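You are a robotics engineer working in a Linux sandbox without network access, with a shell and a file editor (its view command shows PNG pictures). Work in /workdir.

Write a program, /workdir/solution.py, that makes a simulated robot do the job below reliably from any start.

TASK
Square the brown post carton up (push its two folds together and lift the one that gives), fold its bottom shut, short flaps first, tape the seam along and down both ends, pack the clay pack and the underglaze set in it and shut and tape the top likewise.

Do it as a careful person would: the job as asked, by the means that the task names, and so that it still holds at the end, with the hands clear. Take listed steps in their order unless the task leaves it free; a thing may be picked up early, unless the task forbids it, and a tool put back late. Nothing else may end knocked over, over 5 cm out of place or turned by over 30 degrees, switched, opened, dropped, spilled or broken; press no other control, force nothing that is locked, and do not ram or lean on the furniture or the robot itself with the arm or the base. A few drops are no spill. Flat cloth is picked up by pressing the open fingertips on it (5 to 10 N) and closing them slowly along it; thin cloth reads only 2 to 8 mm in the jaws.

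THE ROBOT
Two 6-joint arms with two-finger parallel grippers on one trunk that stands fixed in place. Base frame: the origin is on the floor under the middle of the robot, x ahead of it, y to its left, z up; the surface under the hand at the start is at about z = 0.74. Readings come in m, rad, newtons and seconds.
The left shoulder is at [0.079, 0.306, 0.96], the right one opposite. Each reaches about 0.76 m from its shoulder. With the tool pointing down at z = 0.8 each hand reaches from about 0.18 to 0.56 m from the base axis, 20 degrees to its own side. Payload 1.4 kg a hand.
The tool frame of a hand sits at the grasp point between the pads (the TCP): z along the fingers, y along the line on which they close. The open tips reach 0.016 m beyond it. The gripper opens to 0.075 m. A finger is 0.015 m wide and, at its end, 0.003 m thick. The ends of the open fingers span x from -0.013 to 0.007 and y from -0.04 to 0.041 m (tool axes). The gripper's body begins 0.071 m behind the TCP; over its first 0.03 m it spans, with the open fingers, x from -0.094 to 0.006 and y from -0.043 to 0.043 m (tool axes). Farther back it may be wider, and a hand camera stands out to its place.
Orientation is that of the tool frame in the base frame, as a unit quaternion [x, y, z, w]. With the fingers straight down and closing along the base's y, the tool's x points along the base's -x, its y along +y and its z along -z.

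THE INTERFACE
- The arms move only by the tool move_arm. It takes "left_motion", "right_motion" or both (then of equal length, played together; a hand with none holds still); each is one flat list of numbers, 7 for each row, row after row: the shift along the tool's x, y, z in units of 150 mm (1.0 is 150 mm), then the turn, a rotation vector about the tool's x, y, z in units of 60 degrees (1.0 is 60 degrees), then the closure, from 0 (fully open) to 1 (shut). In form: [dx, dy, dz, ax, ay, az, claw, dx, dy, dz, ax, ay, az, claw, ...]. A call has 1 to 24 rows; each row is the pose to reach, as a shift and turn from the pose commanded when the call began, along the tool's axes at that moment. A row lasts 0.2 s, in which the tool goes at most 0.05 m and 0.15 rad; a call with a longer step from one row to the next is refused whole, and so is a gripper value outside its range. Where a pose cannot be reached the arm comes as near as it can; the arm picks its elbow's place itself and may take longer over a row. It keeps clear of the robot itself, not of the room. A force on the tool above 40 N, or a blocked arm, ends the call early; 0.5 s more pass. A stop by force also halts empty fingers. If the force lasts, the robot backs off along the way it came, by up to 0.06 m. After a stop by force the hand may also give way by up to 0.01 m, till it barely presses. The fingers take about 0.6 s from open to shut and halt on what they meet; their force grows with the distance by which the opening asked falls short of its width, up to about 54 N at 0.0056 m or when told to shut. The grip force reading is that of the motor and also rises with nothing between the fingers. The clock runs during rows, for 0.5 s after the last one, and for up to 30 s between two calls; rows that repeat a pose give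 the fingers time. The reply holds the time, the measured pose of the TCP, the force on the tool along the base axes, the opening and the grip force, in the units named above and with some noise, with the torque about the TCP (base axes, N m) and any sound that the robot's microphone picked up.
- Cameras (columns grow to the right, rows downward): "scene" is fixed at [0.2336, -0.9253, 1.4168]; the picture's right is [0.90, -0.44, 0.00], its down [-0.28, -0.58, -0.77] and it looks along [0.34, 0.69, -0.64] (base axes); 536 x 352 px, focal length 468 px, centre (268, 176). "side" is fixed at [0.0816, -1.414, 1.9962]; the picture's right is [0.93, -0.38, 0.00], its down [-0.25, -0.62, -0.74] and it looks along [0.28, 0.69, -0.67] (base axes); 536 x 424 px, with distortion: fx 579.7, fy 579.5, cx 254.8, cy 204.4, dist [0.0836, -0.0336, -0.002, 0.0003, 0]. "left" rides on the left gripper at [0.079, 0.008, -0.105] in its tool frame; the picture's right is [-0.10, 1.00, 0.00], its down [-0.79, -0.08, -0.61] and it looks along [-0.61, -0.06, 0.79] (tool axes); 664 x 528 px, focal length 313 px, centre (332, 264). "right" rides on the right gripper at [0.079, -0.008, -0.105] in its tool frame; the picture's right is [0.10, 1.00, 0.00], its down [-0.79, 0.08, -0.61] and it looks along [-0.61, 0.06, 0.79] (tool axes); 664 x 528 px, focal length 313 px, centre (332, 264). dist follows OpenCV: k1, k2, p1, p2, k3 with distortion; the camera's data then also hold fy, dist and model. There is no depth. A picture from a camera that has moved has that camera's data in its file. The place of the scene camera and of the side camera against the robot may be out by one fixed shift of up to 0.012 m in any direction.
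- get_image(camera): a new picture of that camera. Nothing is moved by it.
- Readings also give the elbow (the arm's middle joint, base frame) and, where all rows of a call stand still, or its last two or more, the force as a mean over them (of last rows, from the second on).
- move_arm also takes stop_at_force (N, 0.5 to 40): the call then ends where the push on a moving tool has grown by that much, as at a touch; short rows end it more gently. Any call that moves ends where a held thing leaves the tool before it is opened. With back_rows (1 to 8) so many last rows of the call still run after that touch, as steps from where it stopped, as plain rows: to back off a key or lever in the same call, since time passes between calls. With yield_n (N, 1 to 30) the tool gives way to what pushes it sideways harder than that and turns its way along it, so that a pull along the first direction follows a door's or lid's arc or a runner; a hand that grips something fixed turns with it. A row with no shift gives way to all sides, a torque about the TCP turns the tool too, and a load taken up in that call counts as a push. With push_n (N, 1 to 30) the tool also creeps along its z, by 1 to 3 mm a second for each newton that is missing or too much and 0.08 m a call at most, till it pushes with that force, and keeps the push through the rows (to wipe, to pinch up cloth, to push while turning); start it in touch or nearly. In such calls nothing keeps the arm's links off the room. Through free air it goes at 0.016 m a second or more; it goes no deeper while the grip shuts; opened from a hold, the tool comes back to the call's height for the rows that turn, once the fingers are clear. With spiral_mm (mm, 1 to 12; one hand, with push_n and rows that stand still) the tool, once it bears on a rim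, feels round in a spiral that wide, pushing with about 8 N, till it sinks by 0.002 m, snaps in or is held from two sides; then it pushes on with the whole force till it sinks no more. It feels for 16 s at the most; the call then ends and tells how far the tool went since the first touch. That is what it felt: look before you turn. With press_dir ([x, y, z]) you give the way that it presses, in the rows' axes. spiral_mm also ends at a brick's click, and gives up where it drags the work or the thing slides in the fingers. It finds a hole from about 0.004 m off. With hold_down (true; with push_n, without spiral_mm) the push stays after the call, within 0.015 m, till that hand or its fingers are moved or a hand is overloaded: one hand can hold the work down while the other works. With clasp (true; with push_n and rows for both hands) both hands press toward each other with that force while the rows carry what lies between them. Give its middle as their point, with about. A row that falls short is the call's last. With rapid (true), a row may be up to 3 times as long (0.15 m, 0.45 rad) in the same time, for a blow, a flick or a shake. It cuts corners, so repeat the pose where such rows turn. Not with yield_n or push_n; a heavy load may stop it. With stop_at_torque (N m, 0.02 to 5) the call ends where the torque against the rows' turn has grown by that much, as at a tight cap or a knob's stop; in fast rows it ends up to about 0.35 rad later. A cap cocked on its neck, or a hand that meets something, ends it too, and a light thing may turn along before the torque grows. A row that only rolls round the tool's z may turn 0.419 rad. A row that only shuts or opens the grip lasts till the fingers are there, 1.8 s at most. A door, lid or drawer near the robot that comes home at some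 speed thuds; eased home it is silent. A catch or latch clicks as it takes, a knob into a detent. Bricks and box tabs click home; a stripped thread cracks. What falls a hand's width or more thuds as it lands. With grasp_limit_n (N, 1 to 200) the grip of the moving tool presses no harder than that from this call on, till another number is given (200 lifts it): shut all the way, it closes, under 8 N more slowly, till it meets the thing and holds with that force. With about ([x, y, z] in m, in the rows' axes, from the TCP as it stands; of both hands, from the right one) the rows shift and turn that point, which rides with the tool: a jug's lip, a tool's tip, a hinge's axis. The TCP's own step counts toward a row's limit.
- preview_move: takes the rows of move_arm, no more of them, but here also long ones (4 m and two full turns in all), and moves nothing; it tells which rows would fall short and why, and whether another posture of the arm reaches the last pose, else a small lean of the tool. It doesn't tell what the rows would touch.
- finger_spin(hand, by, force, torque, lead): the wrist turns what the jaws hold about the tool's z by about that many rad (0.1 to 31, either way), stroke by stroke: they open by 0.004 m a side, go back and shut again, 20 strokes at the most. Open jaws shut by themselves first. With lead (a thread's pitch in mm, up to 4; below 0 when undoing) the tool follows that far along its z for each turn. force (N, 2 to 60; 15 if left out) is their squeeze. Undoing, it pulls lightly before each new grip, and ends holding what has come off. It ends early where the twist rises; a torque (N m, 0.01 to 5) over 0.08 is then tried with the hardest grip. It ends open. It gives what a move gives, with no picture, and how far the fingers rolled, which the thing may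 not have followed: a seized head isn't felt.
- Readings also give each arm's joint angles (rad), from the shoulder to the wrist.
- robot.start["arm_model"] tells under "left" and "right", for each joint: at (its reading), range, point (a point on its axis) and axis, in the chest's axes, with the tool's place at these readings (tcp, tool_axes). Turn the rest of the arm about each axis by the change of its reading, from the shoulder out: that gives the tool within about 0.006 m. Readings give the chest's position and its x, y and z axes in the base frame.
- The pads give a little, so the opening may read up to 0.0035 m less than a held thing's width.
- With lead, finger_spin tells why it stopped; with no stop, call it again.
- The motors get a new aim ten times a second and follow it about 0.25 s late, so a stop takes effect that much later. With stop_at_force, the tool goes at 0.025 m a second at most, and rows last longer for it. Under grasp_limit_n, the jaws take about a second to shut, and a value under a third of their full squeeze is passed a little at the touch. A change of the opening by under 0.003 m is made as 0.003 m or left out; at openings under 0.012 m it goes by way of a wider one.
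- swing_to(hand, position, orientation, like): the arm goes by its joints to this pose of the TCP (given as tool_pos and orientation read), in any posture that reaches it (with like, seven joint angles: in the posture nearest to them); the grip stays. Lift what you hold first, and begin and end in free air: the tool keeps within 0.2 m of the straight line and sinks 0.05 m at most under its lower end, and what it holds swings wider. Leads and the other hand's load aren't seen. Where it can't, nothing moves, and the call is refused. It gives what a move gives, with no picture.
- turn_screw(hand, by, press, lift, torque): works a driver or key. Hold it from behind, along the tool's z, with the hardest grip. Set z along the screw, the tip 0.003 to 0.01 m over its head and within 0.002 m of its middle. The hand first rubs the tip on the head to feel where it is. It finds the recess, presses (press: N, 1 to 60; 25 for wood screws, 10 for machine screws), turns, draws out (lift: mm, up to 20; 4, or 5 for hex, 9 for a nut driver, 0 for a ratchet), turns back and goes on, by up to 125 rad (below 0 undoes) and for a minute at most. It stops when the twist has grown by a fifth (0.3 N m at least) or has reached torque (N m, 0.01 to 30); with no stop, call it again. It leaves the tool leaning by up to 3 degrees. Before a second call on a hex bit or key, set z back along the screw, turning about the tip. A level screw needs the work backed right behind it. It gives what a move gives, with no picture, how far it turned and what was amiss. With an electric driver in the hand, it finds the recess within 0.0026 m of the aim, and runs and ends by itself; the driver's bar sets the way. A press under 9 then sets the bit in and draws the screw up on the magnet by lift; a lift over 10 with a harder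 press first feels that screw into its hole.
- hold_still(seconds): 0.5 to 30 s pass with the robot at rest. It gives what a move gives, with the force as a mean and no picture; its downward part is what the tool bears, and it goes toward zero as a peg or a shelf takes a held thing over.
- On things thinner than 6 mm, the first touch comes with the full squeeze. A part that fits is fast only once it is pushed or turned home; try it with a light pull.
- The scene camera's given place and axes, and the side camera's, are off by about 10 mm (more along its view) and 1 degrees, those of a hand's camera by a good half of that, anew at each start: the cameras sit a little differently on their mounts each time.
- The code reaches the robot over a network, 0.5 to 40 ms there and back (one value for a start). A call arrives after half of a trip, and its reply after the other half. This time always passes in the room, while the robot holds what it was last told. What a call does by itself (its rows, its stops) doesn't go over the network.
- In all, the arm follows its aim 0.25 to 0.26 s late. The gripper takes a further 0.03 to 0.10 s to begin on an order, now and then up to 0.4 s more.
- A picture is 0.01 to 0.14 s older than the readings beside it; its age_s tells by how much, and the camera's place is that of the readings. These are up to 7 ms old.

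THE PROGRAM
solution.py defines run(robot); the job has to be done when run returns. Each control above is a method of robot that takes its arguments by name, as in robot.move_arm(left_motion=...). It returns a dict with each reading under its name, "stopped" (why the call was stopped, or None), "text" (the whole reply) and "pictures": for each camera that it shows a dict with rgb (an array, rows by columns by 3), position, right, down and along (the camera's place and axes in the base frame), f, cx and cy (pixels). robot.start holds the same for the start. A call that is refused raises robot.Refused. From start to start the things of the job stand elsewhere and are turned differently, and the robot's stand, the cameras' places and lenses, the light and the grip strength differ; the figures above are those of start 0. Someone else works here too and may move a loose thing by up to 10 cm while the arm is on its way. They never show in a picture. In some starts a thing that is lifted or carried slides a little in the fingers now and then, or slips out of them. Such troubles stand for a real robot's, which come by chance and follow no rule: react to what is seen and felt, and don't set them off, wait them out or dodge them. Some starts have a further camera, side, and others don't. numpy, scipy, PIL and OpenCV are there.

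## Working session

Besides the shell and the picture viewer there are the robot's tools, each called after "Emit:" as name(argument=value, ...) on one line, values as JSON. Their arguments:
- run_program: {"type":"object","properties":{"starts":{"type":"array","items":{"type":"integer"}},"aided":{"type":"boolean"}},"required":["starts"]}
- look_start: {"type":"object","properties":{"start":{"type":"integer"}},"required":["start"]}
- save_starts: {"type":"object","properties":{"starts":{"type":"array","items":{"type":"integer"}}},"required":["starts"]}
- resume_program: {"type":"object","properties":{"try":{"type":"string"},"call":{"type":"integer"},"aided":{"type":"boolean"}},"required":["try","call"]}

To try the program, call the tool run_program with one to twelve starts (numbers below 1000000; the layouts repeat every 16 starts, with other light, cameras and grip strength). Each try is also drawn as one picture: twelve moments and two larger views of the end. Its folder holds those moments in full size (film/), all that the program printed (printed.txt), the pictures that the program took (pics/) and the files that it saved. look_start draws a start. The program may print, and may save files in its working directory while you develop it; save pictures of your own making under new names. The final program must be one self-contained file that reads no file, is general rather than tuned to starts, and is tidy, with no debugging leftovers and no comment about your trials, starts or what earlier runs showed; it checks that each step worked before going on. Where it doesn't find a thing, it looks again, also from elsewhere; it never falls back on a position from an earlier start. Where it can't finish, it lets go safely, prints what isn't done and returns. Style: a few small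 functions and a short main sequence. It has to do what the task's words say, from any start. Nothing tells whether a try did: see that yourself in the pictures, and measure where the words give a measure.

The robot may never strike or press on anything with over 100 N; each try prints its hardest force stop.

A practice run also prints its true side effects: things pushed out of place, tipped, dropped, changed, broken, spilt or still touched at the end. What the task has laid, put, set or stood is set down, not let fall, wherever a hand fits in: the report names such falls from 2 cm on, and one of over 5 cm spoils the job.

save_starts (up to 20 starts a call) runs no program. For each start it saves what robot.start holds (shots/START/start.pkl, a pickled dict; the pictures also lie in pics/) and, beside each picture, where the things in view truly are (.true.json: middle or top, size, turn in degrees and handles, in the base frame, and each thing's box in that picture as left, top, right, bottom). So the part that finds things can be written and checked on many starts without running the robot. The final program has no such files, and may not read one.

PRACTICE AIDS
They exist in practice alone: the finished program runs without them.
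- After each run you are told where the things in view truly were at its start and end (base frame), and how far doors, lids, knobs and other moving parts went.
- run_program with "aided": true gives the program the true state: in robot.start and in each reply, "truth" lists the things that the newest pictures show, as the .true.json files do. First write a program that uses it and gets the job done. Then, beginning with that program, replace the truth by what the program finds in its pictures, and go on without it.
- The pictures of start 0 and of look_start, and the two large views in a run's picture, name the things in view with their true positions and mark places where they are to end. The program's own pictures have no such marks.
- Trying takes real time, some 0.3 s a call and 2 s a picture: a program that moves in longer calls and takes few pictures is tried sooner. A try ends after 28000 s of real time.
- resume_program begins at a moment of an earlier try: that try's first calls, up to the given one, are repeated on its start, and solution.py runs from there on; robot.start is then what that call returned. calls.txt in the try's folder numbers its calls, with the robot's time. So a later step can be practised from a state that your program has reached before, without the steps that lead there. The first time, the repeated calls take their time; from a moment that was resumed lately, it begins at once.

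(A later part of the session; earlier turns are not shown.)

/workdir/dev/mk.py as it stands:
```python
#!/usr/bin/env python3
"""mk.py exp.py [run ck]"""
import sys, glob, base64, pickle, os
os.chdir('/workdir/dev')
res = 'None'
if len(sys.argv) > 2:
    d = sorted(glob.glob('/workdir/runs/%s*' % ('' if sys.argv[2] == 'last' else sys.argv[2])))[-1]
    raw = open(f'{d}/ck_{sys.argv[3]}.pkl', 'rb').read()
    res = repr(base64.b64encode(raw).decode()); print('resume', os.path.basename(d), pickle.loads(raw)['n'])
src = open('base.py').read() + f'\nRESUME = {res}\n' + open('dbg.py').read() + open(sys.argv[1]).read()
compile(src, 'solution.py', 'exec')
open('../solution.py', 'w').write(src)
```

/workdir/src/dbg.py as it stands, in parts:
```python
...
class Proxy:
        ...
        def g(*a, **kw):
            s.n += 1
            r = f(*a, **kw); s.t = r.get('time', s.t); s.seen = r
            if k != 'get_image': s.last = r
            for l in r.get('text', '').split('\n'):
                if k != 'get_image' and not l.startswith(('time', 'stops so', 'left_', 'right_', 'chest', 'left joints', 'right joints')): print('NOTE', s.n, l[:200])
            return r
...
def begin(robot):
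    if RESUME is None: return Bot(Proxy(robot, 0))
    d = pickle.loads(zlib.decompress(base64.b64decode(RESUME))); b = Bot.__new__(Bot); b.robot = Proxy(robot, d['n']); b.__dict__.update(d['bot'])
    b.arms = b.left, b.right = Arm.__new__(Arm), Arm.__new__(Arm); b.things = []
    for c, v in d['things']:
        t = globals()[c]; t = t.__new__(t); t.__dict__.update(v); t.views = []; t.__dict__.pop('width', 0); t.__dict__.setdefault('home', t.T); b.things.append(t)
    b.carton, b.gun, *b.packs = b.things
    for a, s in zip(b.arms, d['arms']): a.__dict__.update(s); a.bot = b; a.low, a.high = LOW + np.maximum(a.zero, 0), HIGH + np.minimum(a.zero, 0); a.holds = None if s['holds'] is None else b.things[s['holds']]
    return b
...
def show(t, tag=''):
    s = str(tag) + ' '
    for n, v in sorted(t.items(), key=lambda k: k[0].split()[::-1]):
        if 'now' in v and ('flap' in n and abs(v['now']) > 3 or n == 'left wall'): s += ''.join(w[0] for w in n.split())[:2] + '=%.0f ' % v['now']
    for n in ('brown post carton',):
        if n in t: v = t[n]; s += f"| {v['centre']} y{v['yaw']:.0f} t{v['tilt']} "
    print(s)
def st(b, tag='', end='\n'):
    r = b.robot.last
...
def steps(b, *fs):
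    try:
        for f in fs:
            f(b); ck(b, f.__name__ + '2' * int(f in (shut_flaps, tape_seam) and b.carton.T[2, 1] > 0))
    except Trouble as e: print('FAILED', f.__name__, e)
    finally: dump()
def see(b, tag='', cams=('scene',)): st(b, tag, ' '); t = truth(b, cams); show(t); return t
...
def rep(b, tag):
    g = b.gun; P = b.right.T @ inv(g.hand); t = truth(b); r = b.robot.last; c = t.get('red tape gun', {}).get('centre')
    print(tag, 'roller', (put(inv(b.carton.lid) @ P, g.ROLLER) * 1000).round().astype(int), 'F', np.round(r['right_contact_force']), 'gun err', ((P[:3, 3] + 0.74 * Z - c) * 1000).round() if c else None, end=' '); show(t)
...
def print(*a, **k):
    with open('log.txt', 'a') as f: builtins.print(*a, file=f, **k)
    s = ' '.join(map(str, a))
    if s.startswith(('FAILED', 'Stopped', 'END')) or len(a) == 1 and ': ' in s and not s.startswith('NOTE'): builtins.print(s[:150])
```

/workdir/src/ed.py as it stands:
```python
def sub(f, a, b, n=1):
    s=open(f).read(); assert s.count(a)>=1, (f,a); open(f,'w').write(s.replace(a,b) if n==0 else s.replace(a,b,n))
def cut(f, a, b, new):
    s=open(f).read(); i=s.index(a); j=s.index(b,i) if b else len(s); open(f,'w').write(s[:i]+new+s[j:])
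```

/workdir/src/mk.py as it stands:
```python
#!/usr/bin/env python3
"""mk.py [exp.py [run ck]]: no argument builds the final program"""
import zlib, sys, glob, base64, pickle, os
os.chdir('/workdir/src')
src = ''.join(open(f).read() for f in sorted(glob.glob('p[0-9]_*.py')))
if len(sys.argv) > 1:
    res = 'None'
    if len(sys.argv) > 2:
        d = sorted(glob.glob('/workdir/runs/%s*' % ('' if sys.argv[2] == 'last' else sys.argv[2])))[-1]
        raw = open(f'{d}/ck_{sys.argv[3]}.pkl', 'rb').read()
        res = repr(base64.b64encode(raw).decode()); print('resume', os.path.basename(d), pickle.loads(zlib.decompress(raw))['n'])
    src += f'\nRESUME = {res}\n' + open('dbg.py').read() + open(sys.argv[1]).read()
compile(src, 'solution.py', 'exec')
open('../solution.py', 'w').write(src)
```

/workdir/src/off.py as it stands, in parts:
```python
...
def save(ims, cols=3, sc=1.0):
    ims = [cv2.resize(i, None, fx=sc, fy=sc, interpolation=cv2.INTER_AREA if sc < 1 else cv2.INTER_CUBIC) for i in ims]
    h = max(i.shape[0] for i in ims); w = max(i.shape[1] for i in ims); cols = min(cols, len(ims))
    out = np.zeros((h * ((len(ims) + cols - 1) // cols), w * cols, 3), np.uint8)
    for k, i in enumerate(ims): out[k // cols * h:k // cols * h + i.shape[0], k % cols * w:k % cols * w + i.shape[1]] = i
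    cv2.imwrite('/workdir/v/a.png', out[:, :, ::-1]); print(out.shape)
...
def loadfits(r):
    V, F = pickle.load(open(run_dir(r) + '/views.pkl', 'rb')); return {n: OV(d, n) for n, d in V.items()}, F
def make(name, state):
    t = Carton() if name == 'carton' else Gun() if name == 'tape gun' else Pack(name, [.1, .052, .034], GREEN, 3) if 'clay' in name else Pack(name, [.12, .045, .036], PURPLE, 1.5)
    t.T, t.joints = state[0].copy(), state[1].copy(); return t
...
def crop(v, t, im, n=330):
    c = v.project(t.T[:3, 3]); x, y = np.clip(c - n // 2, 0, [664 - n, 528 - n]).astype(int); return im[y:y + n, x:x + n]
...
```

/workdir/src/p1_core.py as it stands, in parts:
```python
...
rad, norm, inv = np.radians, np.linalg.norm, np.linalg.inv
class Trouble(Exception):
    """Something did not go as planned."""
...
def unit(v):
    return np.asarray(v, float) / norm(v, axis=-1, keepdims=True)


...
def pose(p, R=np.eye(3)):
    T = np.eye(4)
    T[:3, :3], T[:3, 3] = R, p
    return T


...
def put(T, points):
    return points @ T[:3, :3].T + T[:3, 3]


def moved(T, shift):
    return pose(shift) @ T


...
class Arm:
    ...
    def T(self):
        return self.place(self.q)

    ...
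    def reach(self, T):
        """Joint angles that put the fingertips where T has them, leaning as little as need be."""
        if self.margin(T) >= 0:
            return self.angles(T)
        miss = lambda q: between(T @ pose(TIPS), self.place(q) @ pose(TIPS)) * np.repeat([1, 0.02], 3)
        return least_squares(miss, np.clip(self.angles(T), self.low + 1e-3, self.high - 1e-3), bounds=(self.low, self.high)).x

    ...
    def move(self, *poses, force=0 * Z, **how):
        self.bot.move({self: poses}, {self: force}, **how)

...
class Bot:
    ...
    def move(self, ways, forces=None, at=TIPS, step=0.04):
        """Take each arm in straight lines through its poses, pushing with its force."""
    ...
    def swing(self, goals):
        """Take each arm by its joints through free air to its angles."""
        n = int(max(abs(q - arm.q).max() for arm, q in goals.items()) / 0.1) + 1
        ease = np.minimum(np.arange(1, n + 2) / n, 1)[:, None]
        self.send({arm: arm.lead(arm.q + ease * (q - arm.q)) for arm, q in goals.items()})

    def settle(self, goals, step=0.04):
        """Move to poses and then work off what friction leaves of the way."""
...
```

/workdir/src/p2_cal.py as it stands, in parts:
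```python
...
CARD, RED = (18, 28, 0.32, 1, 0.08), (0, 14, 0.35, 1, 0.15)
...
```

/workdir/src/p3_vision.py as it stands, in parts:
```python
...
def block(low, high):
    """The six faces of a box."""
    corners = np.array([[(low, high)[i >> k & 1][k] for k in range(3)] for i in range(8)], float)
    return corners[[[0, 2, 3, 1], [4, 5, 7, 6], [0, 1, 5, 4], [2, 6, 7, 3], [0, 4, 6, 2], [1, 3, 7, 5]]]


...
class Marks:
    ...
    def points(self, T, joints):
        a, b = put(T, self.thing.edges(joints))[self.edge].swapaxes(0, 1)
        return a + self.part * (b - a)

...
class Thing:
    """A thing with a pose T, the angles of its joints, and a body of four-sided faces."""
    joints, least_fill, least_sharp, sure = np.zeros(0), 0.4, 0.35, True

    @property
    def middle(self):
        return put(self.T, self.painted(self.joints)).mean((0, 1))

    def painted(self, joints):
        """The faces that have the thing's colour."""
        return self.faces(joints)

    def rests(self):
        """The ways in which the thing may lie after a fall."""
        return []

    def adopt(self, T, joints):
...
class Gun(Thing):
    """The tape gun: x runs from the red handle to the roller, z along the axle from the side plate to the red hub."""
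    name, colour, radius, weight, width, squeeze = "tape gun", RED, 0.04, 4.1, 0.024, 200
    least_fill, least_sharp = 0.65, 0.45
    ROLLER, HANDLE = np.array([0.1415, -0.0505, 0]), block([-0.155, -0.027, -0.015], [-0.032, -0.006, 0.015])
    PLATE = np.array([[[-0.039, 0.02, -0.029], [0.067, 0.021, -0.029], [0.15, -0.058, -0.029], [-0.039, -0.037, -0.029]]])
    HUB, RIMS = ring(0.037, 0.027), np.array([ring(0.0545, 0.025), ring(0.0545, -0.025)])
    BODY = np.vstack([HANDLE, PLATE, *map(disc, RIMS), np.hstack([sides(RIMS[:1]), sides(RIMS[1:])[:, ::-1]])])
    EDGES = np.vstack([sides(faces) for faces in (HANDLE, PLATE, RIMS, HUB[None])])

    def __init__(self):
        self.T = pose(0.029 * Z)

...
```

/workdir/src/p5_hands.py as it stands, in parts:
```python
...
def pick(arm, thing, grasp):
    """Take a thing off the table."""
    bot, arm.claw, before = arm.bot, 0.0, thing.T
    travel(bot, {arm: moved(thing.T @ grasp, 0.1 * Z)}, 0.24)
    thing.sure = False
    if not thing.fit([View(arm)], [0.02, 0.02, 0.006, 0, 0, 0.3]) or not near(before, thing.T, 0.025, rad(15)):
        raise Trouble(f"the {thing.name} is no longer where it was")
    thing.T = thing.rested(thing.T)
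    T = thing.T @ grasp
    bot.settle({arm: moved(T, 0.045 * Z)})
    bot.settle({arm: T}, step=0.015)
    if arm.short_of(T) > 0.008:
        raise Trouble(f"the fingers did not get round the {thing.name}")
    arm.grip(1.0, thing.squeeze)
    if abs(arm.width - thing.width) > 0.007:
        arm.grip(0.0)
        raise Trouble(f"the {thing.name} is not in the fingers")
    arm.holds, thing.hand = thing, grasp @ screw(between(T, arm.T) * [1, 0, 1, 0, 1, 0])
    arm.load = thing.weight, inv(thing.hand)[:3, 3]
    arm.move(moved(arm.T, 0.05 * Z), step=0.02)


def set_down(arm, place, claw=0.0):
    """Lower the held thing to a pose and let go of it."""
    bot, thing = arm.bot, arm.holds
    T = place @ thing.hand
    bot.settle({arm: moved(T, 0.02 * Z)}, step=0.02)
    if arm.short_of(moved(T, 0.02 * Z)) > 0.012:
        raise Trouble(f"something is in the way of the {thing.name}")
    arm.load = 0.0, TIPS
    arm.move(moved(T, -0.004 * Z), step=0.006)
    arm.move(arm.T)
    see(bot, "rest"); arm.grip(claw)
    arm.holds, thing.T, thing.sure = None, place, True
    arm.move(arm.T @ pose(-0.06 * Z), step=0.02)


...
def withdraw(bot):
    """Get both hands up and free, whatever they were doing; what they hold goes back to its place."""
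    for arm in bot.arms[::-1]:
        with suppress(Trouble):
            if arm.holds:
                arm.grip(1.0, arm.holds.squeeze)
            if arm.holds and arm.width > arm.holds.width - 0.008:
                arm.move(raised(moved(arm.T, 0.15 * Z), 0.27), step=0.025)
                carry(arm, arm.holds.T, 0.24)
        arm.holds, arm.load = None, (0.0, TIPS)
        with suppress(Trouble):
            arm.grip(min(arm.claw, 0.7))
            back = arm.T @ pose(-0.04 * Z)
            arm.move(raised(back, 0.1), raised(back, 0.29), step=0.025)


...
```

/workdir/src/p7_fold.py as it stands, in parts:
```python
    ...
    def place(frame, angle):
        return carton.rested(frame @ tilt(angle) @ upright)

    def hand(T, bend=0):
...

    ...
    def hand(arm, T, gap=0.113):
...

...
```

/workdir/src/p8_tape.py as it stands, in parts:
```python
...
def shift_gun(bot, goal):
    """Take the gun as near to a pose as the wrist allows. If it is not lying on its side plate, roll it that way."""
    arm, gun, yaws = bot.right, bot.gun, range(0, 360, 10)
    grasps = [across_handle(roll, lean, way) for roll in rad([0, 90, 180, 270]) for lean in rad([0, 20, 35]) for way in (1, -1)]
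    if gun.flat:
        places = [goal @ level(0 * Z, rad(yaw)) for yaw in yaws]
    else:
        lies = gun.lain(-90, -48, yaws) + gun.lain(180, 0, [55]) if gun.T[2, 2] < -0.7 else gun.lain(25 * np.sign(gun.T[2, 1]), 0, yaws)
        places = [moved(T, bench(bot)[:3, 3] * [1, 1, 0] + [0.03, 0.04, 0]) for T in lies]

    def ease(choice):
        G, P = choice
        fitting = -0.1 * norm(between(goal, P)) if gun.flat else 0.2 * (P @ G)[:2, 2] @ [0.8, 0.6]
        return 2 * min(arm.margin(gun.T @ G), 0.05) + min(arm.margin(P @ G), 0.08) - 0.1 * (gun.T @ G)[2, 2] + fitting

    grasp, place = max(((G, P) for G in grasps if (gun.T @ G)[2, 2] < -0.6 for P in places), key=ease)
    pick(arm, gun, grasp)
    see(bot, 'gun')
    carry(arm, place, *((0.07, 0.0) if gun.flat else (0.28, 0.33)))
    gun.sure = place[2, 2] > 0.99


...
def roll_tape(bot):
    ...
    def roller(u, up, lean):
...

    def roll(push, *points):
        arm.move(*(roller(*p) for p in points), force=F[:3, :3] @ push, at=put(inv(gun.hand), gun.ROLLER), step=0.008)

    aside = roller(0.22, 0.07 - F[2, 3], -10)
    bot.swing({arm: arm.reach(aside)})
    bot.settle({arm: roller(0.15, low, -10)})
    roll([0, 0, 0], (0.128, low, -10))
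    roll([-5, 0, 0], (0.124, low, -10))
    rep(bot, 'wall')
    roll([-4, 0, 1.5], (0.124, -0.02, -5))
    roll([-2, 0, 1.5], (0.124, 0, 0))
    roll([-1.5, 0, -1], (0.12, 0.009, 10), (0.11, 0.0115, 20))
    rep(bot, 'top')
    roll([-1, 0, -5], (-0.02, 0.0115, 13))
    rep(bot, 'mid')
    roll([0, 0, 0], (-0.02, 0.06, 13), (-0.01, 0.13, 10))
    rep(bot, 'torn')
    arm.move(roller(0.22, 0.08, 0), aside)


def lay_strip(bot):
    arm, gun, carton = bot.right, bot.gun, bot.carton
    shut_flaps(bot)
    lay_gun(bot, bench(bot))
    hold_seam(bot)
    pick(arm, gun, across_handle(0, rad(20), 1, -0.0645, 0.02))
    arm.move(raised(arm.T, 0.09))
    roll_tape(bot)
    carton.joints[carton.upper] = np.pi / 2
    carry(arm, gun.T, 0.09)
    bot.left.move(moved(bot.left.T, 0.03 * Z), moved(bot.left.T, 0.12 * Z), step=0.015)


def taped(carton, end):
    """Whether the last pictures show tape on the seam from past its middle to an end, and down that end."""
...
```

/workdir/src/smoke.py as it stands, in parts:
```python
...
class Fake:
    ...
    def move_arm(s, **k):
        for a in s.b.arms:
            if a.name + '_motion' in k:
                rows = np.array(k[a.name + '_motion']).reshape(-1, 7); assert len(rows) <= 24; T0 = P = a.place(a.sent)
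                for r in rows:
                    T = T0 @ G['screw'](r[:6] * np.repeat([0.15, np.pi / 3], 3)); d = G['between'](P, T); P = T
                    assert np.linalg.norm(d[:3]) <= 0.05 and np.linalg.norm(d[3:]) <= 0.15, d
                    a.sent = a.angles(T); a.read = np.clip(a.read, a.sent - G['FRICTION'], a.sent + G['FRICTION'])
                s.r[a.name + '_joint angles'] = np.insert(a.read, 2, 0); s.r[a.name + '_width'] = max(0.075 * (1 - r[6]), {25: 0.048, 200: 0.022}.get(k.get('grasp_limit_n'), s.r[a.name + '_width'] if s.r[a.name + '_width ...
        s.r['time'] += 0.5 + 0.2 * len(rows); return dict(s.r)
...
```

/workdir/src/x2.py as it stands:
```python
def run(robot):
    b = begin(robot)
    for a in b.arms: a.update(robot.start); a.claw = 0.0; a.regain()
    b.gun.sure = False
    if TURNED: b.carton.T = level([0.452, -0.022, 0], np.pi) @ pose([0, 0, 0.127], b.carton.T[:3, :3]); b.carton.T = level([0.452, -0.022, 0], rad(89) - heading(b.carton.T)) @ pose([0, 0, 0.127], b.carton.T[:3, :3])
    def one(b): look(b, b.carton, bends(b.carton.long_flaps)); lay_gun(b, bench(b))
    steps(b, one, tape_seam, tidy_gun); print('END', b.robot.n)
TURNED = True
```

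```bash
cd /workdir; cat runs/063*/log.txt | grep -v '^    true' | sed 's/ bb=.*|/ |/' | cut -c1-150
```

```text
fit 327 carton 1 f0.97 s0.65 [453 -24 127] y89 err [-3 -1  1] y 89.0 [88 91 90 92 90  0  0  0  0]
found 3 tape gun [ 390. -398.   25.] y 105.0 up [ 0.  0. -1.] true [0.391, -0.402, 0.767] 107.0 176
fit 337 tape g 1 f0.77 s0.54 [ 388 -401   25] y106 err [-3  1 -2] y 107.0 
gun L [278 231 310] F[0 0 0] R [ 399 -490   55] F[-4  2 -6]  | [0.533, -0.024, 0.866] y89 t90 
rest L [278 231 310] F[0 0 0] R [ 476 -399  159] F[0 0 0]  | [0.533, -0.024, 0.866] y89 t90 
found 9 tape gun [ 506. -443.   86.] y -40.0 up [-0.74 -0.67  0.  ] true [0.509, -0.439, 0.827] -40.0 90
fit 378 tape g 1 f0.92 s0.71 [ 510 -444   83] y-40 err [ 1 -5 -4] y -40.0 
LEAN ('right', 382) (10.9, 0.2, [0.47, -0.41, 0.17], [-18.0, 72.0, 14.0, 107.0, 86.0, 21.0])
LEAN ('right', 383) (10.9, 0.2, [0.47, -0.41, 0.17], [-18.0, 72.0, 14.0, 107.0, 86.0, 21.0])
LEAN ('right', 384) (10.9, 0.2, [0.47, -0.41, 0.17], [-18.0, 72.0, 14.0, 107.0, 86.0, 21.0])
LEAN ('right', 385) (10.9, 0.2, [0.47, -0.41, 0.17], [-18.0, 72.0, 14.0, 107.0, 86.0, 21.0])
laying the tape gun in its place: the tape gun is not in the fingers
found 9 tape gun [ 506. -441.   86.] y -40.0 up [-0.74 -0.67  0.  ] true [0.508, -0.438, 0.827] -40.0 90
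fit 411 tape g 1 f0.91 s0.72 [ 508 -444   85] y-40 err [ 0 -6 -2] y -40.0 
LEAN ('right', 415) (10.7, 0.2, [0.47, -0.41, 0.17], [-18.0, 72.0, 14.0, 107.0, 86.0, 21.0])
LEAN ('right', 416) (10.7, 0.2, [0.47, -0.41, 0.17], [-18.0, 72.0, 14.0, 107.0, 86.0, 21.0])
LEAN ('right', 417) (10.7, 0.2, [0.47, -0.41, 0.17], [-18.0, 72.0, 14.0, 107.0, 86.0, 21.0])
LEAN ('right', 418) (10.7, 0.2, [0.47, -0.41, 0.17], [-18.0, 72.0, 14.0, 107.0, 86.0, 21.0])
laying the tape gun in its place: the tape gun is not in the fingers
found 9 tape gun [ 506. -441.   86.] y -40.0 up [-0.74 -0.67  0.  ] true [0.508, -0.438, 0.827] -40.0 90
fit 443 tape g 1 f0.87 s0.72 [ 507 -439   86] y-39 err [-1 -1 -1] y -40.0 
LEAN ('right', 447) (10.4, 0.2, [0.47, -0.41, 0.17], [-18.0, 72.0, 14.0, 107.0, 86.0, 21.0])
LEAN ('right', 448) (10.4, 0.2, [0.47, -0.41, 0.17], [-18.0, 72.0, 14.0, 107.0, 86.0, 21.0])
LEAN ('right', 449) (10.4, 0.2, [0.47, -0.41, 0.17], [-18.0, 72.0, 14.0, 107.0, 86.0, 21.0])
LEAN ('right', 450) (10.4, 0.2, [0.47, -0.41, 0.17], [-18.0, 72.0, 14.0, 107.0, 86.0, 21.0])
laying the tape gun in its place: the tape gun is not in the fingers
found 9 tape gun [ 504. -441.   86.] y -39.0 up [-0.74 -0.67  0.  ] true [0.507, -0.438, 0.827] -39.0 90
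fit 475 tape g 1 f0.85 s0.74 [ 505 -440   86] y-38 err [-2 -2 -1] y -39.0 
LEAN ('right', 479) (10.3, 0.2, [0.46, -0.41, 0.17], [-18.0, 72.0, 14.0, 107.0, 86.0, 20.0])
LEAN ('right', 480) (10.3, 0.2, [0.46, -0.41, 0.17], [-18.0, 72.0, 14.0, 107.0, 86.0, 20.0])
LEAN ('right', 481) (10.3, 0.2, [0.46, -0.41, 0.17], [-18.0, 72.0, 14.0, 107.0, 86.0, 20.0])
laying the tape gun in its place: the tape gun is not in the fingers
found 9 tape gun [ 504. -440.   86.] y -39.0 up [-0.74 -0.67  0.  ] true [0.507, -0.438, 0.827] -38.0 90
fit 507 tape g 1 f0.92 s0.70 [ 509 -442   82] y-38 err [ 2 -4 -5] y -38.0 
LEAN ('right', 511) (10.9, 0.2, [0.47, -0.41, 0.17], [-18.0, 72.0, 14.0, 107.0, 86.0, 20.0])
LEAN ('right', 512) (10.9, 0.2, [0.47, -0.41, 0.17], [-18.0, 72.0, 14.0, 107.0, 86.0, 20.0])
LEAN ('right', 513) (10.9, 0.2, [0.47, -0.41, 0.17], [-18.0, 72.0, 14.0, 107.0, 86.0, 20.0])
LEAN ('right', 514) (10.9, 0.2, [0.47, -0.41, 0.17], [-18.0, 72.0, 14.0, 107.0, 86.0, 20.0])
laying the tape gun in its place: the tape gun is not in the fingers
found 9 tape gun [ 504. -440.   86.] y -37.0 up [-0.74 -0.67  0.  ] true [0.506, -0.438, 0.827] -37.0 90
fit 540 tape g 1 f0.88 s0.68 [ 505 -441   86] y-37 err [-1 -3 -1] y -37.0 
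LEAN ('right', 544) (10.4, 0.2, [0.46, -0.41, 0.17], [-18.0, 72.0, 14.0, 107.0, 86.0, 18.0])
LEAN ('right', 545) (10.4, 0.2, [0.46, -0.41, 0.17], [-18.0, 72.0, 14.0, 107.0, 86.0, 18.0])
LEAN ('right', 546) (10.4, 0.2, [0.46, -0.41, 0.17], [-18.0, 72.0, 14.0, 107.0, 86.0, 18.0])
LEAN ('right', 547) (10.4, 0.2, [0.46, -0.41, 0.17], [-18.0, 72.0, 14.0, 107.0, 86.0, 18.0])
laying the tape gun in its place: the tape gun is not in the fingers
found 9 tape gun [ 503. -442.   86.] y -39.0 up [-0.74 -0.67  0.  ] true [0.506, -0.438, 0.827] -37.0 90
fit 573 tape g 1 f0.89 s0.69 [ 505 -440   86] y-37 err [-1 -2 -1] y -37.0 
LEAN ('right', 577) (10.3, 0.2, [0.46, -0.41, 0.17], [-18.0, 72.0, 14.0, 107.0, 86.0, 18.0])
LEAN ('right', 578) (10.3, 0.2, [0.46, -0.41, 0.17], [-18.0, 72.0, 14.0, 107.0, 86.0, 18.0])
LEAN ('right', 579) (10.3, 0.2, [0.46, -0.41, 0.17], [-18.0, 72.0, 14.0, 107.0, 86.0, 18.0])
laying the tape gun in its place: the tape gun is not in the fingers
found 9 tape gun [ 503. -441.   86.] y -37.0 up [-0.74 -0.67  0.  ] true [0.506, -0.438, 0.827] -37.0 90
FAILED one laying the tape gun in its place did not work
END 600
```

```bash
cd /workdir/src; cat > e.py <<'E'
from ed import *
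sub('p3_vision.py','''    @property
    def width(self):
        return self.size[1]

''','')
sub('p3_vision.py','''name, colour, radius, weight, width, squeeze = "tape gun", RED, 0.04, 4.1, 0.024, 200
    least_fill, least_sharp = 0.65, 0.45''','''name, colour, radius, weight, squeeze = "tape gun", RED, 0.04, 4.1, 200
    least_fill, least_sharp, size = 0.65, 0.45, np.array([0.123, 0.022, 0.033])''')
sub('p5_hands.py','''    if abs(arm.width - thing.width) > 0.007:''','''    thing.width = arm.width
    print('width', thing.width)
    if abs(thing.width - abs(grasp[:3, 1]) @ thing.size) > 0.007:''')
sub('p5_hands.py','arm.holds.width - 0.008','arm.holds.width - 0.006')
sub('p8_tape.py','rad([0, 20, 35])','rad([0, 20, 35] + [55] * int(gun.T[2, 0] < -0.5))')
sub('dbg.py',"t.__dict__.pop('width', 0); ","")
sub('smoke.py',"{25: 0.048, 200: 0.022}","{25: 0.048, 200: 0.023}")
E
python3 e.py; python3 mk.py x2.py 059_start6 strip00
```

```text
resume 059_start6 322
```

Emit:
resume_program(try="059_start6", call=479, aided=true)

```text
start 6: the program ran to its end; ended at 912 s after 96 calls; force stops 0; side effects: post gun on the floor; picture: runs/064_start6/film.png
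truly, at the start (base frame, m): brown post carton middle [0.502, -0.086, 0.742], turned -76.0 degrees; clay pack middle [0.5, 0.28, 0.757], turned -119.0 degrees; brown post carton inside top [0.458, -0.097, 0.818], turned -76.0 degrees; underglaze set middle [0.577, 0.129, 0.758], turned 162.0 degrees; red tape gun middle [0.508, -0.452, 0.769], turned 18.0 degrees; brown post carton right bottom flap middle [0.464, -0.287, 0.744], turned to -0.0 degrees (shut 90.0, open 0.0); brown post carton back bottom flap middle [0.452, -0.254, 0.751], turned to 0.0 degrees (shut 90.0, open 0.0); brown post carton right wall middle [0.547, -0.266, 0.744], turned to 2.0 degrees (shut 90.0, open 0.0); brown post carton back wall middle [0.538, -0.232, 0.751], turned to 178.0 degrees (shut 90.0, open 0.0)
truly, at the end (base frame, m): brown post carton middle [0.533, -0.024, 0.866], turned 89.0 degrees; clay pack middle [0.363, 0.357, 0.757], turned 180.0 degrees; brown post carton inside top [0.457, -0.023, 0.911], turned 89.0 degrees; underglaze set middle [0.504, 0.359, 0.758], turned 180.0 degrees; brown post carton right bottom flap middle [0.457, 0.053, 0.913], turned to 90.0 degrees (shut 90.0, open 0.0); brown post carton back bottom flap middle [0.418, -0.018, 0.917], turned to 90.3 degrees (shut 90.0, open 0.0); brown post carton back wall middle [0.38, -0.017, 0.866], turned to 91.7 degrees (shut 90.0, open 0.0); brown post carton right wall middle [0.458, 0.091, 0.866], turned to 88.3 degrees (shut 90.0, open 0.0); brown post carton front bottom flap middle [0.495, -0.023, 0.917], turned to 90.0 degrees (shut 90.0, open 0.0); brown post carton left bottom flap middle [0.456, -0.094, 0.913], turned to 90.0 degrees (shut 90.0, open 0.0); brown post carton right top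 flap middle [0.458, 0.091, 0.782], turned to -0.0 degrees (shut 90.0, open 0.0); brown post carton back top flap middle [0.38, -0.017, 0.778], turned to 0.2 degrees (shut 90.0, open 0.0); brown post carton left wall middle [0.455, -0.132, 0.866], turned to 88.3 degrees (shut 90.0, open 0.0)
truly, parts that move: brown post carton right bottom flap turns from 90 (shut) to 0 (open) degrees: -0 at the start, -0 to 90 on the way, 90 at the end; brown post carton back bottom flap turns from 90 (shut) to 0 (open) degrees: 0 at the start, 0 to 90.3 on the way, 90.3 at the end; brown post carton right wall turns from 90 (shut) to 0 (open) degrees: 2 at the start, 2 to 88.3 on the way, 88.3 at the end; brown post carton back wall turns from 90 (shut) to 0 (open) degrees: 178 at the start, 91.7 to 178 on the way, 91.7 at the end; brown post carton left bottom flap turns from 90 (shut) to 0 (open) degrees: 90 at the start, 90 to 90 on the way, 90 at the end; brown post carton left wall turns from 90 (shut) to 0 (open) degrees: 88.3 at the start, 88.3 to 88.3 on the way, 88.3 at the end; brown post carton front bottom flap turns from 90 (shut) to 0 (open) degrees: 90 at the start, 90 to 90 on the way, 90 at the end; brown post carton right top flap turns from 90 (shut) to 0 (open) degrees: -0 at the start, -0 to -0 on the way, -0 at the end
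FAILED one the tape gun was not found
END 418
```

```bash
cd /workdir; cat runs/064*/log.txt | grep -v '^    true' | sed 's/ bb=.*|/ |/' | cut -c1-150 | tail -n +5 | head -60
```

```text
gun L [278 231 311] F[1 1 1] R [ 408 -502   54] F[ 5 -3 -5]  | [0.533, -0.024, 0.866] y89 t90 
rest L [278 231 310] F[1 0 1] R [ 478 -400  164] F[-2  1  0]  | [0.533, -0.024, 0.866] y89 t90 
found 9 tape gun [ 517. -450.   86.] y -41.0 up [-0.74 -0.67  0.  ] true [0.52, -0.446, 0.827] -40.0 90
fit 381 tape g 1 f0.89 s0.67 [ 522 -451   85] y-38 err [ 2 -5 -2] y -40.0 
width 0.0338
gun L [238 150 360] F[0 1 1] R [ 476 -416  197] F[ 5 -2 -2]  | [0.533, -0.024, 0.866] y89 t90 
rest L [239 150 360] F[0 0 1] R [ 415 -443   48] F[1 0 1]  | [0.533, -0.024, 0.866] y89 t90 
NOTE 404 heard: thud, thud
FAILED one the tape gun was not found
END 418
```

```bash
cd /workdir; python3 dev/mon.py 064 'scene@-2:,right@-6:-4' 4 0.6; grep -n "get_image" runs/064*/calls.txt | tail -14 | head -3; sed -n '550,563p' runs/064*/calls.txt
```

```text
/workdir/runs/064_start6 4 (317, 1592, 3)
533:533 818.9 s get_image
534:534 818.9 s get_image
538:538 854.1 s get_image
550 869.2 s move_arm
551 870.2 s move_arm
552 870.9 s move_arm
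553 871.6 s move_arm
554 872.4 s move_arm
555 873.9 s move_arm
556 874.6 s move_arm
557 874.6 s get_image
558 876.6 s move_arm
559 877.7 s move_arm
560 878.8 s move_arm
561 883.2 s move_arm
562 883.2 s get_image
563 886.0 s move_arm
```

View /workdir/v/a.png

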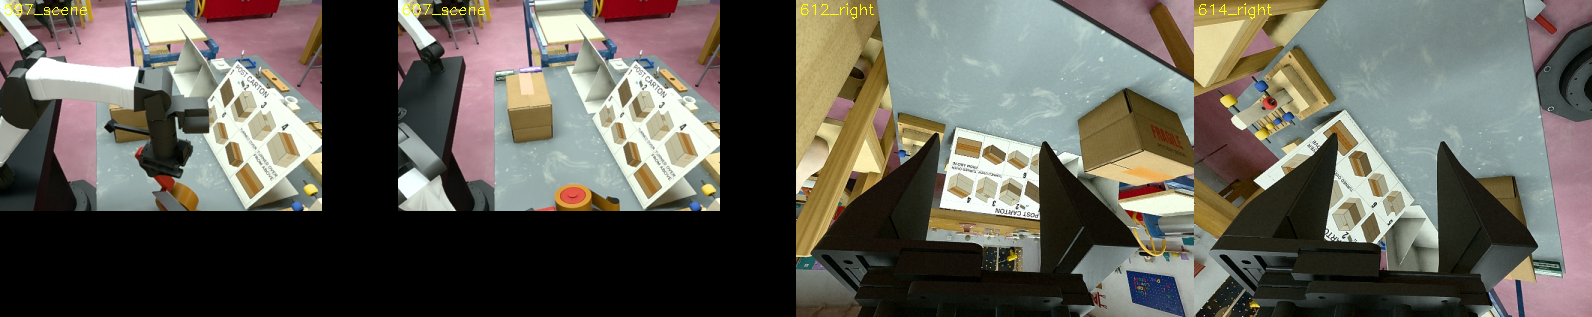

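```bash
cd /workdir/src; cat > e.py <<'E'
from ed import *
sub('p5_hands.py','''    arm.move(arm.T @ pose(-0.06 * Z), step=0.02)
''','''    see(bot, "open")
    arm.move(moved(arm.T, -0.08 * place[:3, :3] @ unit(thing.hand[:3, 2] * [0, 1, 1])), step=0.015)
    see(bot, "away")
''')
sub('p3_vision.py','0.022, 0.033]','0.022, 0.035]')
sub('p3_vision.py','block([-0.155, -0.027, -0.015], [-0.032, -0.006, 0.015])','block([-0.155, -0.027, -0.016], [-0.032, -0.006, 0.016])')
sub('dbg.py',"    print(s)\ndef st","    g = t.get('red tape gun')\n    print(s, *([g['centre'], g['yaw'], g.get('tilt')] if g and GUNLOG else []))\nGUNLOG = False\ndef st")
E
python3 e.py; echo "GUNLOG = True" >> x2.py; python3 mk.py x2.py 059_start6 strip00
```

```text
resume 059_start6 322
```

Emit:
resume_program(try="059_start6", call=479, aided=true)

```text
start 6: the program ran to its end; ended at 1127 s after 298 calls; force stops 0; side effects: none; picture: runs/065_start6/film.png
truly, at the start (base frame, m): brown post carton middle [0.502, -0.086, 0.742], turned -76.0 degrees; clay pack middle [0.5, 0.28, 0.757], turned -119.0 degrees; brown post carton inside top [0.458, -0.097, 0.818], turned -76.0 degrees; underglaze set middle [0.577, 0.129, 0.758], turned 162.0 degrees; red tape gun middle [0.508, -0.452, 0.769], turned 18.0 degrees; brown post carton right bottom flap middle [0.464, -0.287, 0.744], turned to -0.0 degrees (shut 90.0, open 0.0); brown post carton back bottom flap middle [0.452, -0.254, 0.751], turned to 0.0 degrees (shut 90.0, open 0.0); brown post carton right wall middle [0.547, -0.266, 0.744], turned to 2.0 degrees (shut 90.0, open 0.0); brown post carton back wall middle [0.538, -0.232, 0.751], turned to 178.0 degrees (shut 90.0, open 0.0)
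truly, at the end (base frame, m): brown post carton middle [0.533, -0.025, 0.866], turned 89.0 degrees; clay pack middle [0.363, 0.357, 0.757], turned 180.0 degrees; brown post carton inside top [0.457, -0.024, 0.911], turned 89.0 degrees; underglaze set middle [0.504, 0.359, 0.758], turned 180.0 degrees; brown post carton right bottom flap middle [0.456, 0.052, 0.913], turned to 90.0 degrees (shut 90.0, open 0.0); brown post carton right wall middle [0.458, 0.09, 0.866], turned to 87.9 degrees (shut 90.0, open 0.0); brown post carton back bottom flap middle [0.418, -0.018, 0.917], turned to 90.3 degrees (shut 90.0, open 0.0); brown post carton back wall middle [0.38, -0.018, 0.866], turned to 92.1 degrees (shut 90.0, open 0.0); brown post carton right top flap middle [0.458, 0.09, 0.782], turned to -0.0 degrees (shut 90.0, open 0.0); brown post carton front bottom flap middle [0.495, -0.025, 0.917], turned to 90.3 degrees (shut 90.0, open 0.0); red tape gun middle [0.504, -0.452, 0.769], turned 20.0 degrees; brown post carton back top flap middle [0.38, -0.018, 0.778], turned to 0.3 degrees (shut 90.0, open 0.0); brown post carton left bottom flap middle [0.457, -0.095, 0.913], turned to 90.0 degrees (shut 90.0, open 0.0); cloths class drawer middle [0.434, -0.892, 1.005], slid to 0.0 (shut 0.0, open 0.176); spare calico square middle [0.482, -0.889, 0.979], its own corners [[0.388, -0.988, 0.979], [0.566, -0.993, 0.979], [0.572, -0.796, 0.98], [0.395, -0.791, 0.979]], 100% lying open
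truly, parts that move: brown post carton right bottom flap turns from 90 (shut) to 0 (open) degrees: -0 at the start, -0 to 90.1 on the way, 90 at the end; brown post carton back bottom flap turns from 90 (shut) to 0 (open) degrees: 0 at the start, 0 to 90.3 on the way, 90.3 at the end; brown post carton right wall turns from 90 (shut) to 0 (open) degrees: 2 at the start, 2 to 88.3 on the way, 87.9 at the end; brown post carton back wall turns from 90 (shut) to 0 (open) degrees: 178 at the start, 91.7 to 178 on the way, 92.1 at the end; brown post carton left bottom flap turns from 90 (shut) to 0 (open) degrees: 90 at the start, 90 to 90 on the way, 90 at the end; brown post carton left wall turns from 90 (shut) to 0 (open) degrees: 88.3 at the start, 87.9 to 88.3 on the way, 87.9 at the end; brown post carton front bottom flap turns from 90 (shut) to 0 (open) degrees: 90 at the start, 90 to 90.3 on the way, 90.3 at the end; brown post carton right top flap turns from 90 (shut) to 0 (open) degrees: -0 at the start, -0 to -0 on the way, -0 at the end
laying the tape gun in its place: stopped in row 6 (right hand): the held thing left the tool; the commanded pose is now the measured one
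END 620
```

```bash
cd /workdir; cat runs/065*/log.txt | grep -v '^    true' | sed 's/ bb=.*t90/ |/; s/ L \[[^R]*R / R /' | cut -c1-150 | tail -n +5 | head -70
```

```text
gun R [ 405 -496   59] F[-3  2 -4]  |  [0.396, -0.406, 0.813] 107.0 178
NOTE 349 stopped in row 6 (right hand): the held thing left the tool; the commanded pose is now the measured one
laying the tape gun in its place: stopped in row 6 (right hand): the held thing left the tool; the commanded pose is now the measured one
found 3 tape gun [ 351. -449.   29.] y -71.0 up [0. 0. 1.] true [0.354, -0.446, 0.769] -73.0 0
fit 366 tape g 1 f0.96 s0.66 [ 353 -451   25] y-72 err [-1 -5 -4] y -73.0 
width 0.0218
gun R [ 307 -373   62] F[ 2 -2 -5]  |  [0.351, -0.445, 0.818] -72.0 1
rest R [ 419 -554   12] F[-2  1  0]  |  [0.467, -0.483, 0.769] 45.0 0
open R [ 420 -554   12] F[ 0 -1  0]  |  [0.467, -0.483, 0.769] 45.0 0
away R [ 420 -553   89] F[ 0  1 -2]  |  [0.467, -0.483, 0.769] 45.0 0
fit 394 tape g 1 f0.87 s0.64 [ 466 -480   29] y47 err [-1  3  0] y 45.0 
CK one 394 t 834
CK short 394 t 834
fit 396 tape g 1 f0.88 s0.65 [ 466 -480   29] y47 err [-1  3  0] y 45.0 
held R [ 279 -500  308] F[-1  1  0]  |  [0.467, -0.483, 0.769] 45.0 0
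fit 409 tape g 1 f0.97 s0.69 [ 466 -481   26] y46 err [-1  2 -3] y 45.0 
width 0.0218
wall roller [113  -2 -57] F [-0. -6. -4.] gun err [-7.  5. -4.]  |  [0.456, -0.218, 0.995] 88.0 90
NOTE 430 heard: rip
top roller [79  1  6] F [-1. -2. -7.] gun err [-7.  1. -4.]  |  [0.46, -0.111, 1.081] -88.0 90
NOTE 434 heard: snap, rip, rip
mid roller [-34  -1   6] F [-2. -4. -3.] gun err [-7.  2. -4.]  |  [0.46, -0.011, 1.079] -91.0 90
NOTE 436 heard: snap
torn roller [-16  24 137] F [ 1.  2. -1.] gun err [-5. -2. -3.]  |  [0.465, -0.035, 1.206] -49.0 97
rest R [ 432 -540    8] F[-1  0  0]  |  [0.464, -0.482, 0.769] 47.0 0
open R [ 433 -540    8] F[0 1 0]  |  [0.464, -0.482, 0.769] 47.0 0
away R [ 433 -539   87] F[ 0  0 -2]  |  [0.464, -0.482, 0.769] 47.0 0
fit 457 carton 1 f0.96 s0.71 [452 -21 127] y89 err [-5  1  1] y 89.0 [88 81 90 81 90  0  0  0  0]
CK short_457 457 t 918
fit 459 tape g 1 f0.88 s0.61 [ 462 -480   29] y48 err [-2  2  0] y 47.0 
held R [ 281 -501  309] F[ 0  1 -1]  |  [0.464, -0.482, 0.769] 47.0 0
fit 473 tape g 1 f0.97 s0.72 [ 462 -480   26] y47 err [-2  2 -3] y 47.0 
width 0.0218
wall roller [119  -5 -63] F [-3. -7. -6.] gun err [-11.   6.  -3.]  |  [0.459, -0.22, 0.99] 69.0 94
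top roller [81  0  7] F [ 0.  0. -3.] gun err [-11.   1.  -4.]  |  [0.463, -0.109, 1.081] -75.0 94
NOTE 498 heard: rip, snap, rip
mid roller [-34  -3   6] F [-2. -4. -2.] gun err [-12.   1.  -5.]  |  [0.462, -0.008, 1.08] -71.0 94
NOTE 500 heard: snap
torn roller [-14  23 126] F [ 0.  1. -4.] gun err [-10.  -1.   2.]  |  [0.47, -0.031, 1.192] -41.0 100
rest R [ 435 -539   15] F[ 0  2 -1]  |  [0.47, -0.476, 0.771] 48.0 2
open R [ 434 -537   15] F[-1  2 -1]  |  [0.47, -0.475, 0.769] 47.0 0
away R [ 435 -537   94] F[-1  0 -2]  |  [0.47, -0.475, 0.769] 47.0 0
fit 523 carton 1 f0.97 s0.64 [452 -21 127] y89 err [-5  3  1] y 89.0 [88 98 90 95 90  0  0  0  0]
CK short_523 523 t 1006
fit 525 tape g 1 f0.87 s0.65 [ 467 -474   29] y49 err [-3  1  0] y 47.0 
held R [ 280 -502  309] F[-1  0 -2]  |  [0.47, -0.475, 0.769] 47.0 0
fit 539 tape g 1 f0.96 s0.62 [ 469 -474   29] y48 err [-1  1  0] y 47.0 
width 0.0218
wall roller [119  -4 -61] F [-2. -6. -6.] gun err [-7.  6. -7.]  |  [0.454, -0.22, 0.995] 88.0 90
NOTE 559 heard: rip
top roller [79  1  5] F [-3. -3. -8.] gun err [-7.  0. -7.]  |  [0.459, -0.108, 1.082] -87.0 90
NOTE 563 heard: rip, rip
mid roller [-33  -4   3] F [-1. -4. -2.] gun err [-8.  2. -6.]  |  [0.459, -0.008, 1.079] -91.0 90
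NOTE 565 heard: snap
torn roller [-14  26 132] F [1. 3. 0.] gun err [-4. -1. -6.]  |  [0.465, -0.033, 1.205] -49.0 98
rest R [ 436 -537   10] F[ 0  1 -1]  |  [0.466, -0.478, 0.769] 49.0 1
open R [ 436 -537   10] F[ 0 -1  0]  |  [0.466, -0.478, 0.769] 49.0 0
away R [ 436 -536   88] F[ 2 -2 -1]  |  [0.466, -0.478, 0.769] 49.0 0
fit 586 carton 1 f0.96 s0.71 [452 -22 127] y89 err [-4  2  1] y 89.0 [88 98 90 80 90  0  0  0  0]
CK strip00 586 t 1093
CK tape_seam 586 t 1093
fit 588 tape g 1 f0.88 s0.60 [ 464 -476   29] y50 err [-2  2  0] y 49.0 
fit 592 tape g 1 f0.96 s0.66 [ 466 -476   23] y49 err [ 0  2 -6] y 49.0 
width 0.0218
gun R [ 424 -551   62] F[ 1 -2 -5]  |  [0.466, -0.48, 0.817] 49.0 0
rest R [ 436 -493   37] F[-3  0  0]  |  [0.504, -0.452, 0.769] 20.0 0
open R [ 437 -495   38] F[-2  1  0]  |  [0.504, -0.452, 0.769] 20.0 0
away R [ 438 -494  115] F[ 0  0 -1]  |  [0.504, -0.452, 0.769] 20.0 0
fit 620 tape g 1 f0.86 s0.69 [ 506 -450   29] y20 err [2 2 0] y 20.0 
CK tidy_gun 620 t 1127
```

```bash
cd /workdir/src; cat > o_t2.py <<'E'
from off import *
V,F=loadfits(sys.argv[1]); ims=[]
for f in F:
    if f[0]=='carton' and f[1][-1] in map(int,sys.argv[2:]):
        c=make(f[0],f[3]); c.views=[V[n] for n in f[1]]; print(f[1],taped(c,1),taped(c,-1))
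        v=c.views[-1]; ims.append(crop(v,c,v.rgb,300))
save(ims,4,1.3)
E
python3 o_t2.py 065 457 523 586; grep -h "heard" ../runs/05[0-9]*/log.txt | sort | cut -d' ' -f3- | sort | uniq -c; grep -n "lean\|blade" ../notes* ../dev/*.md 2>/dev/null | head
```

```text
[456, 457] False True
[522, 523] False True
[585, 586] True True
(390, 1170, 3)
      4 heard: rip
      1 heard: rip, rip
      3 heard: rip, rip, rip
      1 heard: rip, snap
      3 heard: snap
      2 heard: thud
```

View /workdir/v/a.png

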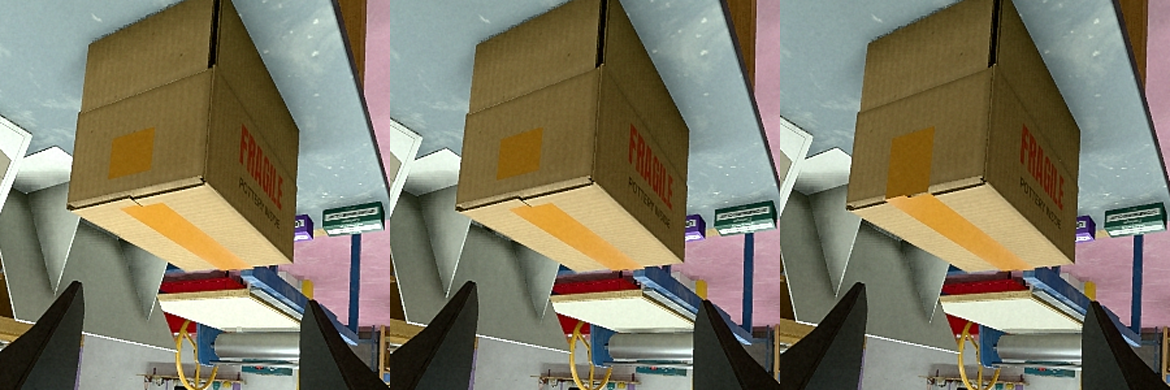

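```bash
cd /workdir/src; cat > e.py <<'E'
from ed import *
sub('p5_hands.py','    see(bot, "open")\n','')
sub('p5_hands.py','    see(bot, "away")\n','')
sub('p5_hands.py','see(bot, "rest"); ','')
sub('p5_hands.py',"    print('width', thing.width)\n","")
sub('p8_tape.py',"    see(bot, 'gun')\n","")
cut('p8_tape.py','    def roll(push','def lay_strip','''    def roll(push, *points):
        """Move the roller while it pushes with a force; give where it has got to."""
        arm.move(*(roller(*p) for p in points), force=F[:3, :3] @ push, at=put(inv(gun.hand), gun.ROLLER), step=0.008)
        rep(bot, f'{np.round(push, 1)} {points[-1][:2]}')
        return put(inv(F) @ arm.T @ inv(gun.hand), gun.ROLLER)

    aside, lift = roller(0.22, 0.07 - F[2, 3], -10), 1.0
    bot.swing({arm: arm.reach(aside)})
    bot.settle({arm: roller(0.15, low, -10)})
    roll([0, 0, 0], (0.128, low, -10))
    wall = roll([-5, 0, 0], (0.124, low, -10))[0]
    for up in -0.03, -0.016, -0.008, -0.006:
        lift += 50 * (up - roll([-4, 0, lift], (0.124, up, -4))[2])
    if not any(roll([-1.2, 0, lift], (0.12, up, 3))[0] < wall - 0.014 for up in np.arange(0.006, 0.04, 0.004)):
        raise Trouble("the roller did not get over the edge")
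    roll([-0.5, 0, -5], (0.11, 0.0115, 6))
    roll([-1, 0, -5], (0.06, 0.0115, 16), (-0.02, 0.0115, 13))
    roll([0, 0, 0], (-0.02, 0.06, 13), (-0.01, 0.13, 10))
    arm.move(roller(0.22, 0.08, 0), aside)


''')
E
python3 e.py
cat > x3.py <<'E'
def run(robot):
    b = begin(robot)
    steps(b, tape_seam); print('END', b.robot.n)
E
python3 mk.py x3.py 061_start5 one
```

```text
resume 061_start5 230
```

Emit:
resume_program(try="061_start5", call=230, aided=true)

```text
start 5: the program ran to its end; ended at 782 s after 366 calls; force stops 0; side effects: none; picture: runs/066_start5/film.png
truly, at the start (base frame, m): brown post carton middle [0.422, -0.138, 0.742], turned -101.0 degrees; clay pack middle [0.401, 0.082, 0.757], turned 168.0 degrees; brown post carton inside top [0.378, -0.129, 0.818], turned -101.0 degrees; underglaze set middle [0.43, 0.246, 0.758], turned 173.0 degrees; brown post carton front bottom flap middle [0.334, -0.121, 0.742], turned to 0.0 degrees (shut 90.0, open 0.0); brown post carton left bottom flap middle [0.345, -0.087, 0.748], turned to 0.0 degrees (shut 90.0, open 0.0); brown post carton back bottom flap middle [0.305, -0.268, 0.751], turned to 0.0 degrees (shut 90.0, open 0.0); brown post carton right bottom flap middle [0.303, -0.303, 0.744], turned to -0.0 degrees (shut 90.0, open 0.0); brown post carton left wall middle [0.428, -0.103, 0.748], turned to 2.0 degrees (shut 90.0, open 0.0); brown post carton back wall middle [0.393, -0.285, 0.751], turned to 178.0 degrees (shut 90.0, open 0.0); brown post carton right wall middle [0.386, -0.32, 0.744], turned to 2.0 degrees (shut 90.0, open 0.0); brown post carton left top flap middle [0.512, -0.12, 0.748], turned to 0.0 degrees (shut 90.0, open 0.0); brown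 post carton front top flap middle [0.509, -0.155, 0.742], turned to 0.0 degrees (shut 90.0, open 0.0); brown post carton back top flap middle [0.48, -0.302, 0.751], turned to 0.0 degrees (shut 90.0, open 0.0); brown post carton right top flap middle [0.469, -0.336, 0.744], turned to -0.0 degrees (shut 90.0, open 0.0)
truly, at the end (base frame, m): brown post carton middle [0.368, -0.016, 0.866], turned -89.0 degrees; clay pack middle [0.359, 0.301, 0.757], turned 180.0 degrees; brown post carton inside top [0.445, -0.015, 0.911], turned -89.0 degrees; underglaze set middle [0.499, 0.301, 0.758], turned -180.0 degrees; brown post carton left bottom flap middle [0.444, 0.059, 0.913], turned to 90.0 degrees (shut 90.0, open 0.0); brown post carton right bottom flap middle [0.446, -0.089, 0.913], turned to 90.0 degrees (shut 90.0, open 0.0); brown post carton left wall middle [0.443, 0.097, 0.866], turned to 89.9 degrees (shut 90.0, open 0.0); brown post carton right wall middle [0.447, -0.127, 0.866], turned to 89.9 degrees (shut 90.0, open 0.0); brown post carton front bottom flap middle [0.406, -0.015, 0.917], turned to 90.3 degrees (shut 90.0, open 0.0); brown post carton left top flap middle [0.443, 0.097, 0.782], turned to -0.0 degrees (shut 90.0, open 0.0); brown post carton right top flap middle [0.446, -0.127, 0.782], turned to -0.0 degrees (shut 90.0, open 0.0); brown post carton back bottom flap middle [0.484, -0.015, 0.917], turned to 90.3 degrees (shut 90.0, open 0.0); red tape gun middle [0.447, -0.484, 0.769], turned 50.0 degrees; brown post carton front top flap middle [0.369, -0.016, 0.778], turned to 1.0 degrees (shut 90.0, open 0.0); brown post carton back wall middle [0.522, -0.014, 0.866], turned to 90.1 degrees (shut 90.0, open 0.0)
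truly, parts that move: brown post carton front bottom flap turns from 90 (shut) to 0 (open) degrees: 0 at the start, 0 to 90.3 on the way, 90.3 at the end; brown post carton left bottom flap turns from 90 (shut) to 0 (open) degrees: 0 at the start, 0 to 90.4 on the way, 90 at the end; brown post carton back bottom flap turns from 90 (shut) to 0 (open) degrees: 0 at the start, 0 to 90.3 on the way, 90.3 at the end; brown post carton right bottom flap turns from 90 (shut) to 0 (open) degrees: -0 at the start, -0 to 90.4 on the way, 90 at the end; brown post carton left wall turns from 90 (shut) to 0 (open) degrees: 2 at the start, 2 to 92.4 on the way, 89.9 at the end; brown post carton back wall turns from 90 (shut) to 0 (open) degrees: 178 at the start, 87.6 to 178 on the way, 90.1 at the end; brown post carton right wall turns from 90 (shut) to 0 (open) degrees: 2 at the start, 2 to 92.4 on the way, 89.9 at the end; brown post carton left top flap turns from 90 (shut) to 0 (open) degrees: 0 at the start, 0 to 0 on the way, -0 at the end
taping: the roller did not get over the edge
taping: the roller did not get over the edge
taping: the roller did not get over the edge
taping: the roller did not get over the edge
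FAILED tape_seam taping did not work
END 596
```

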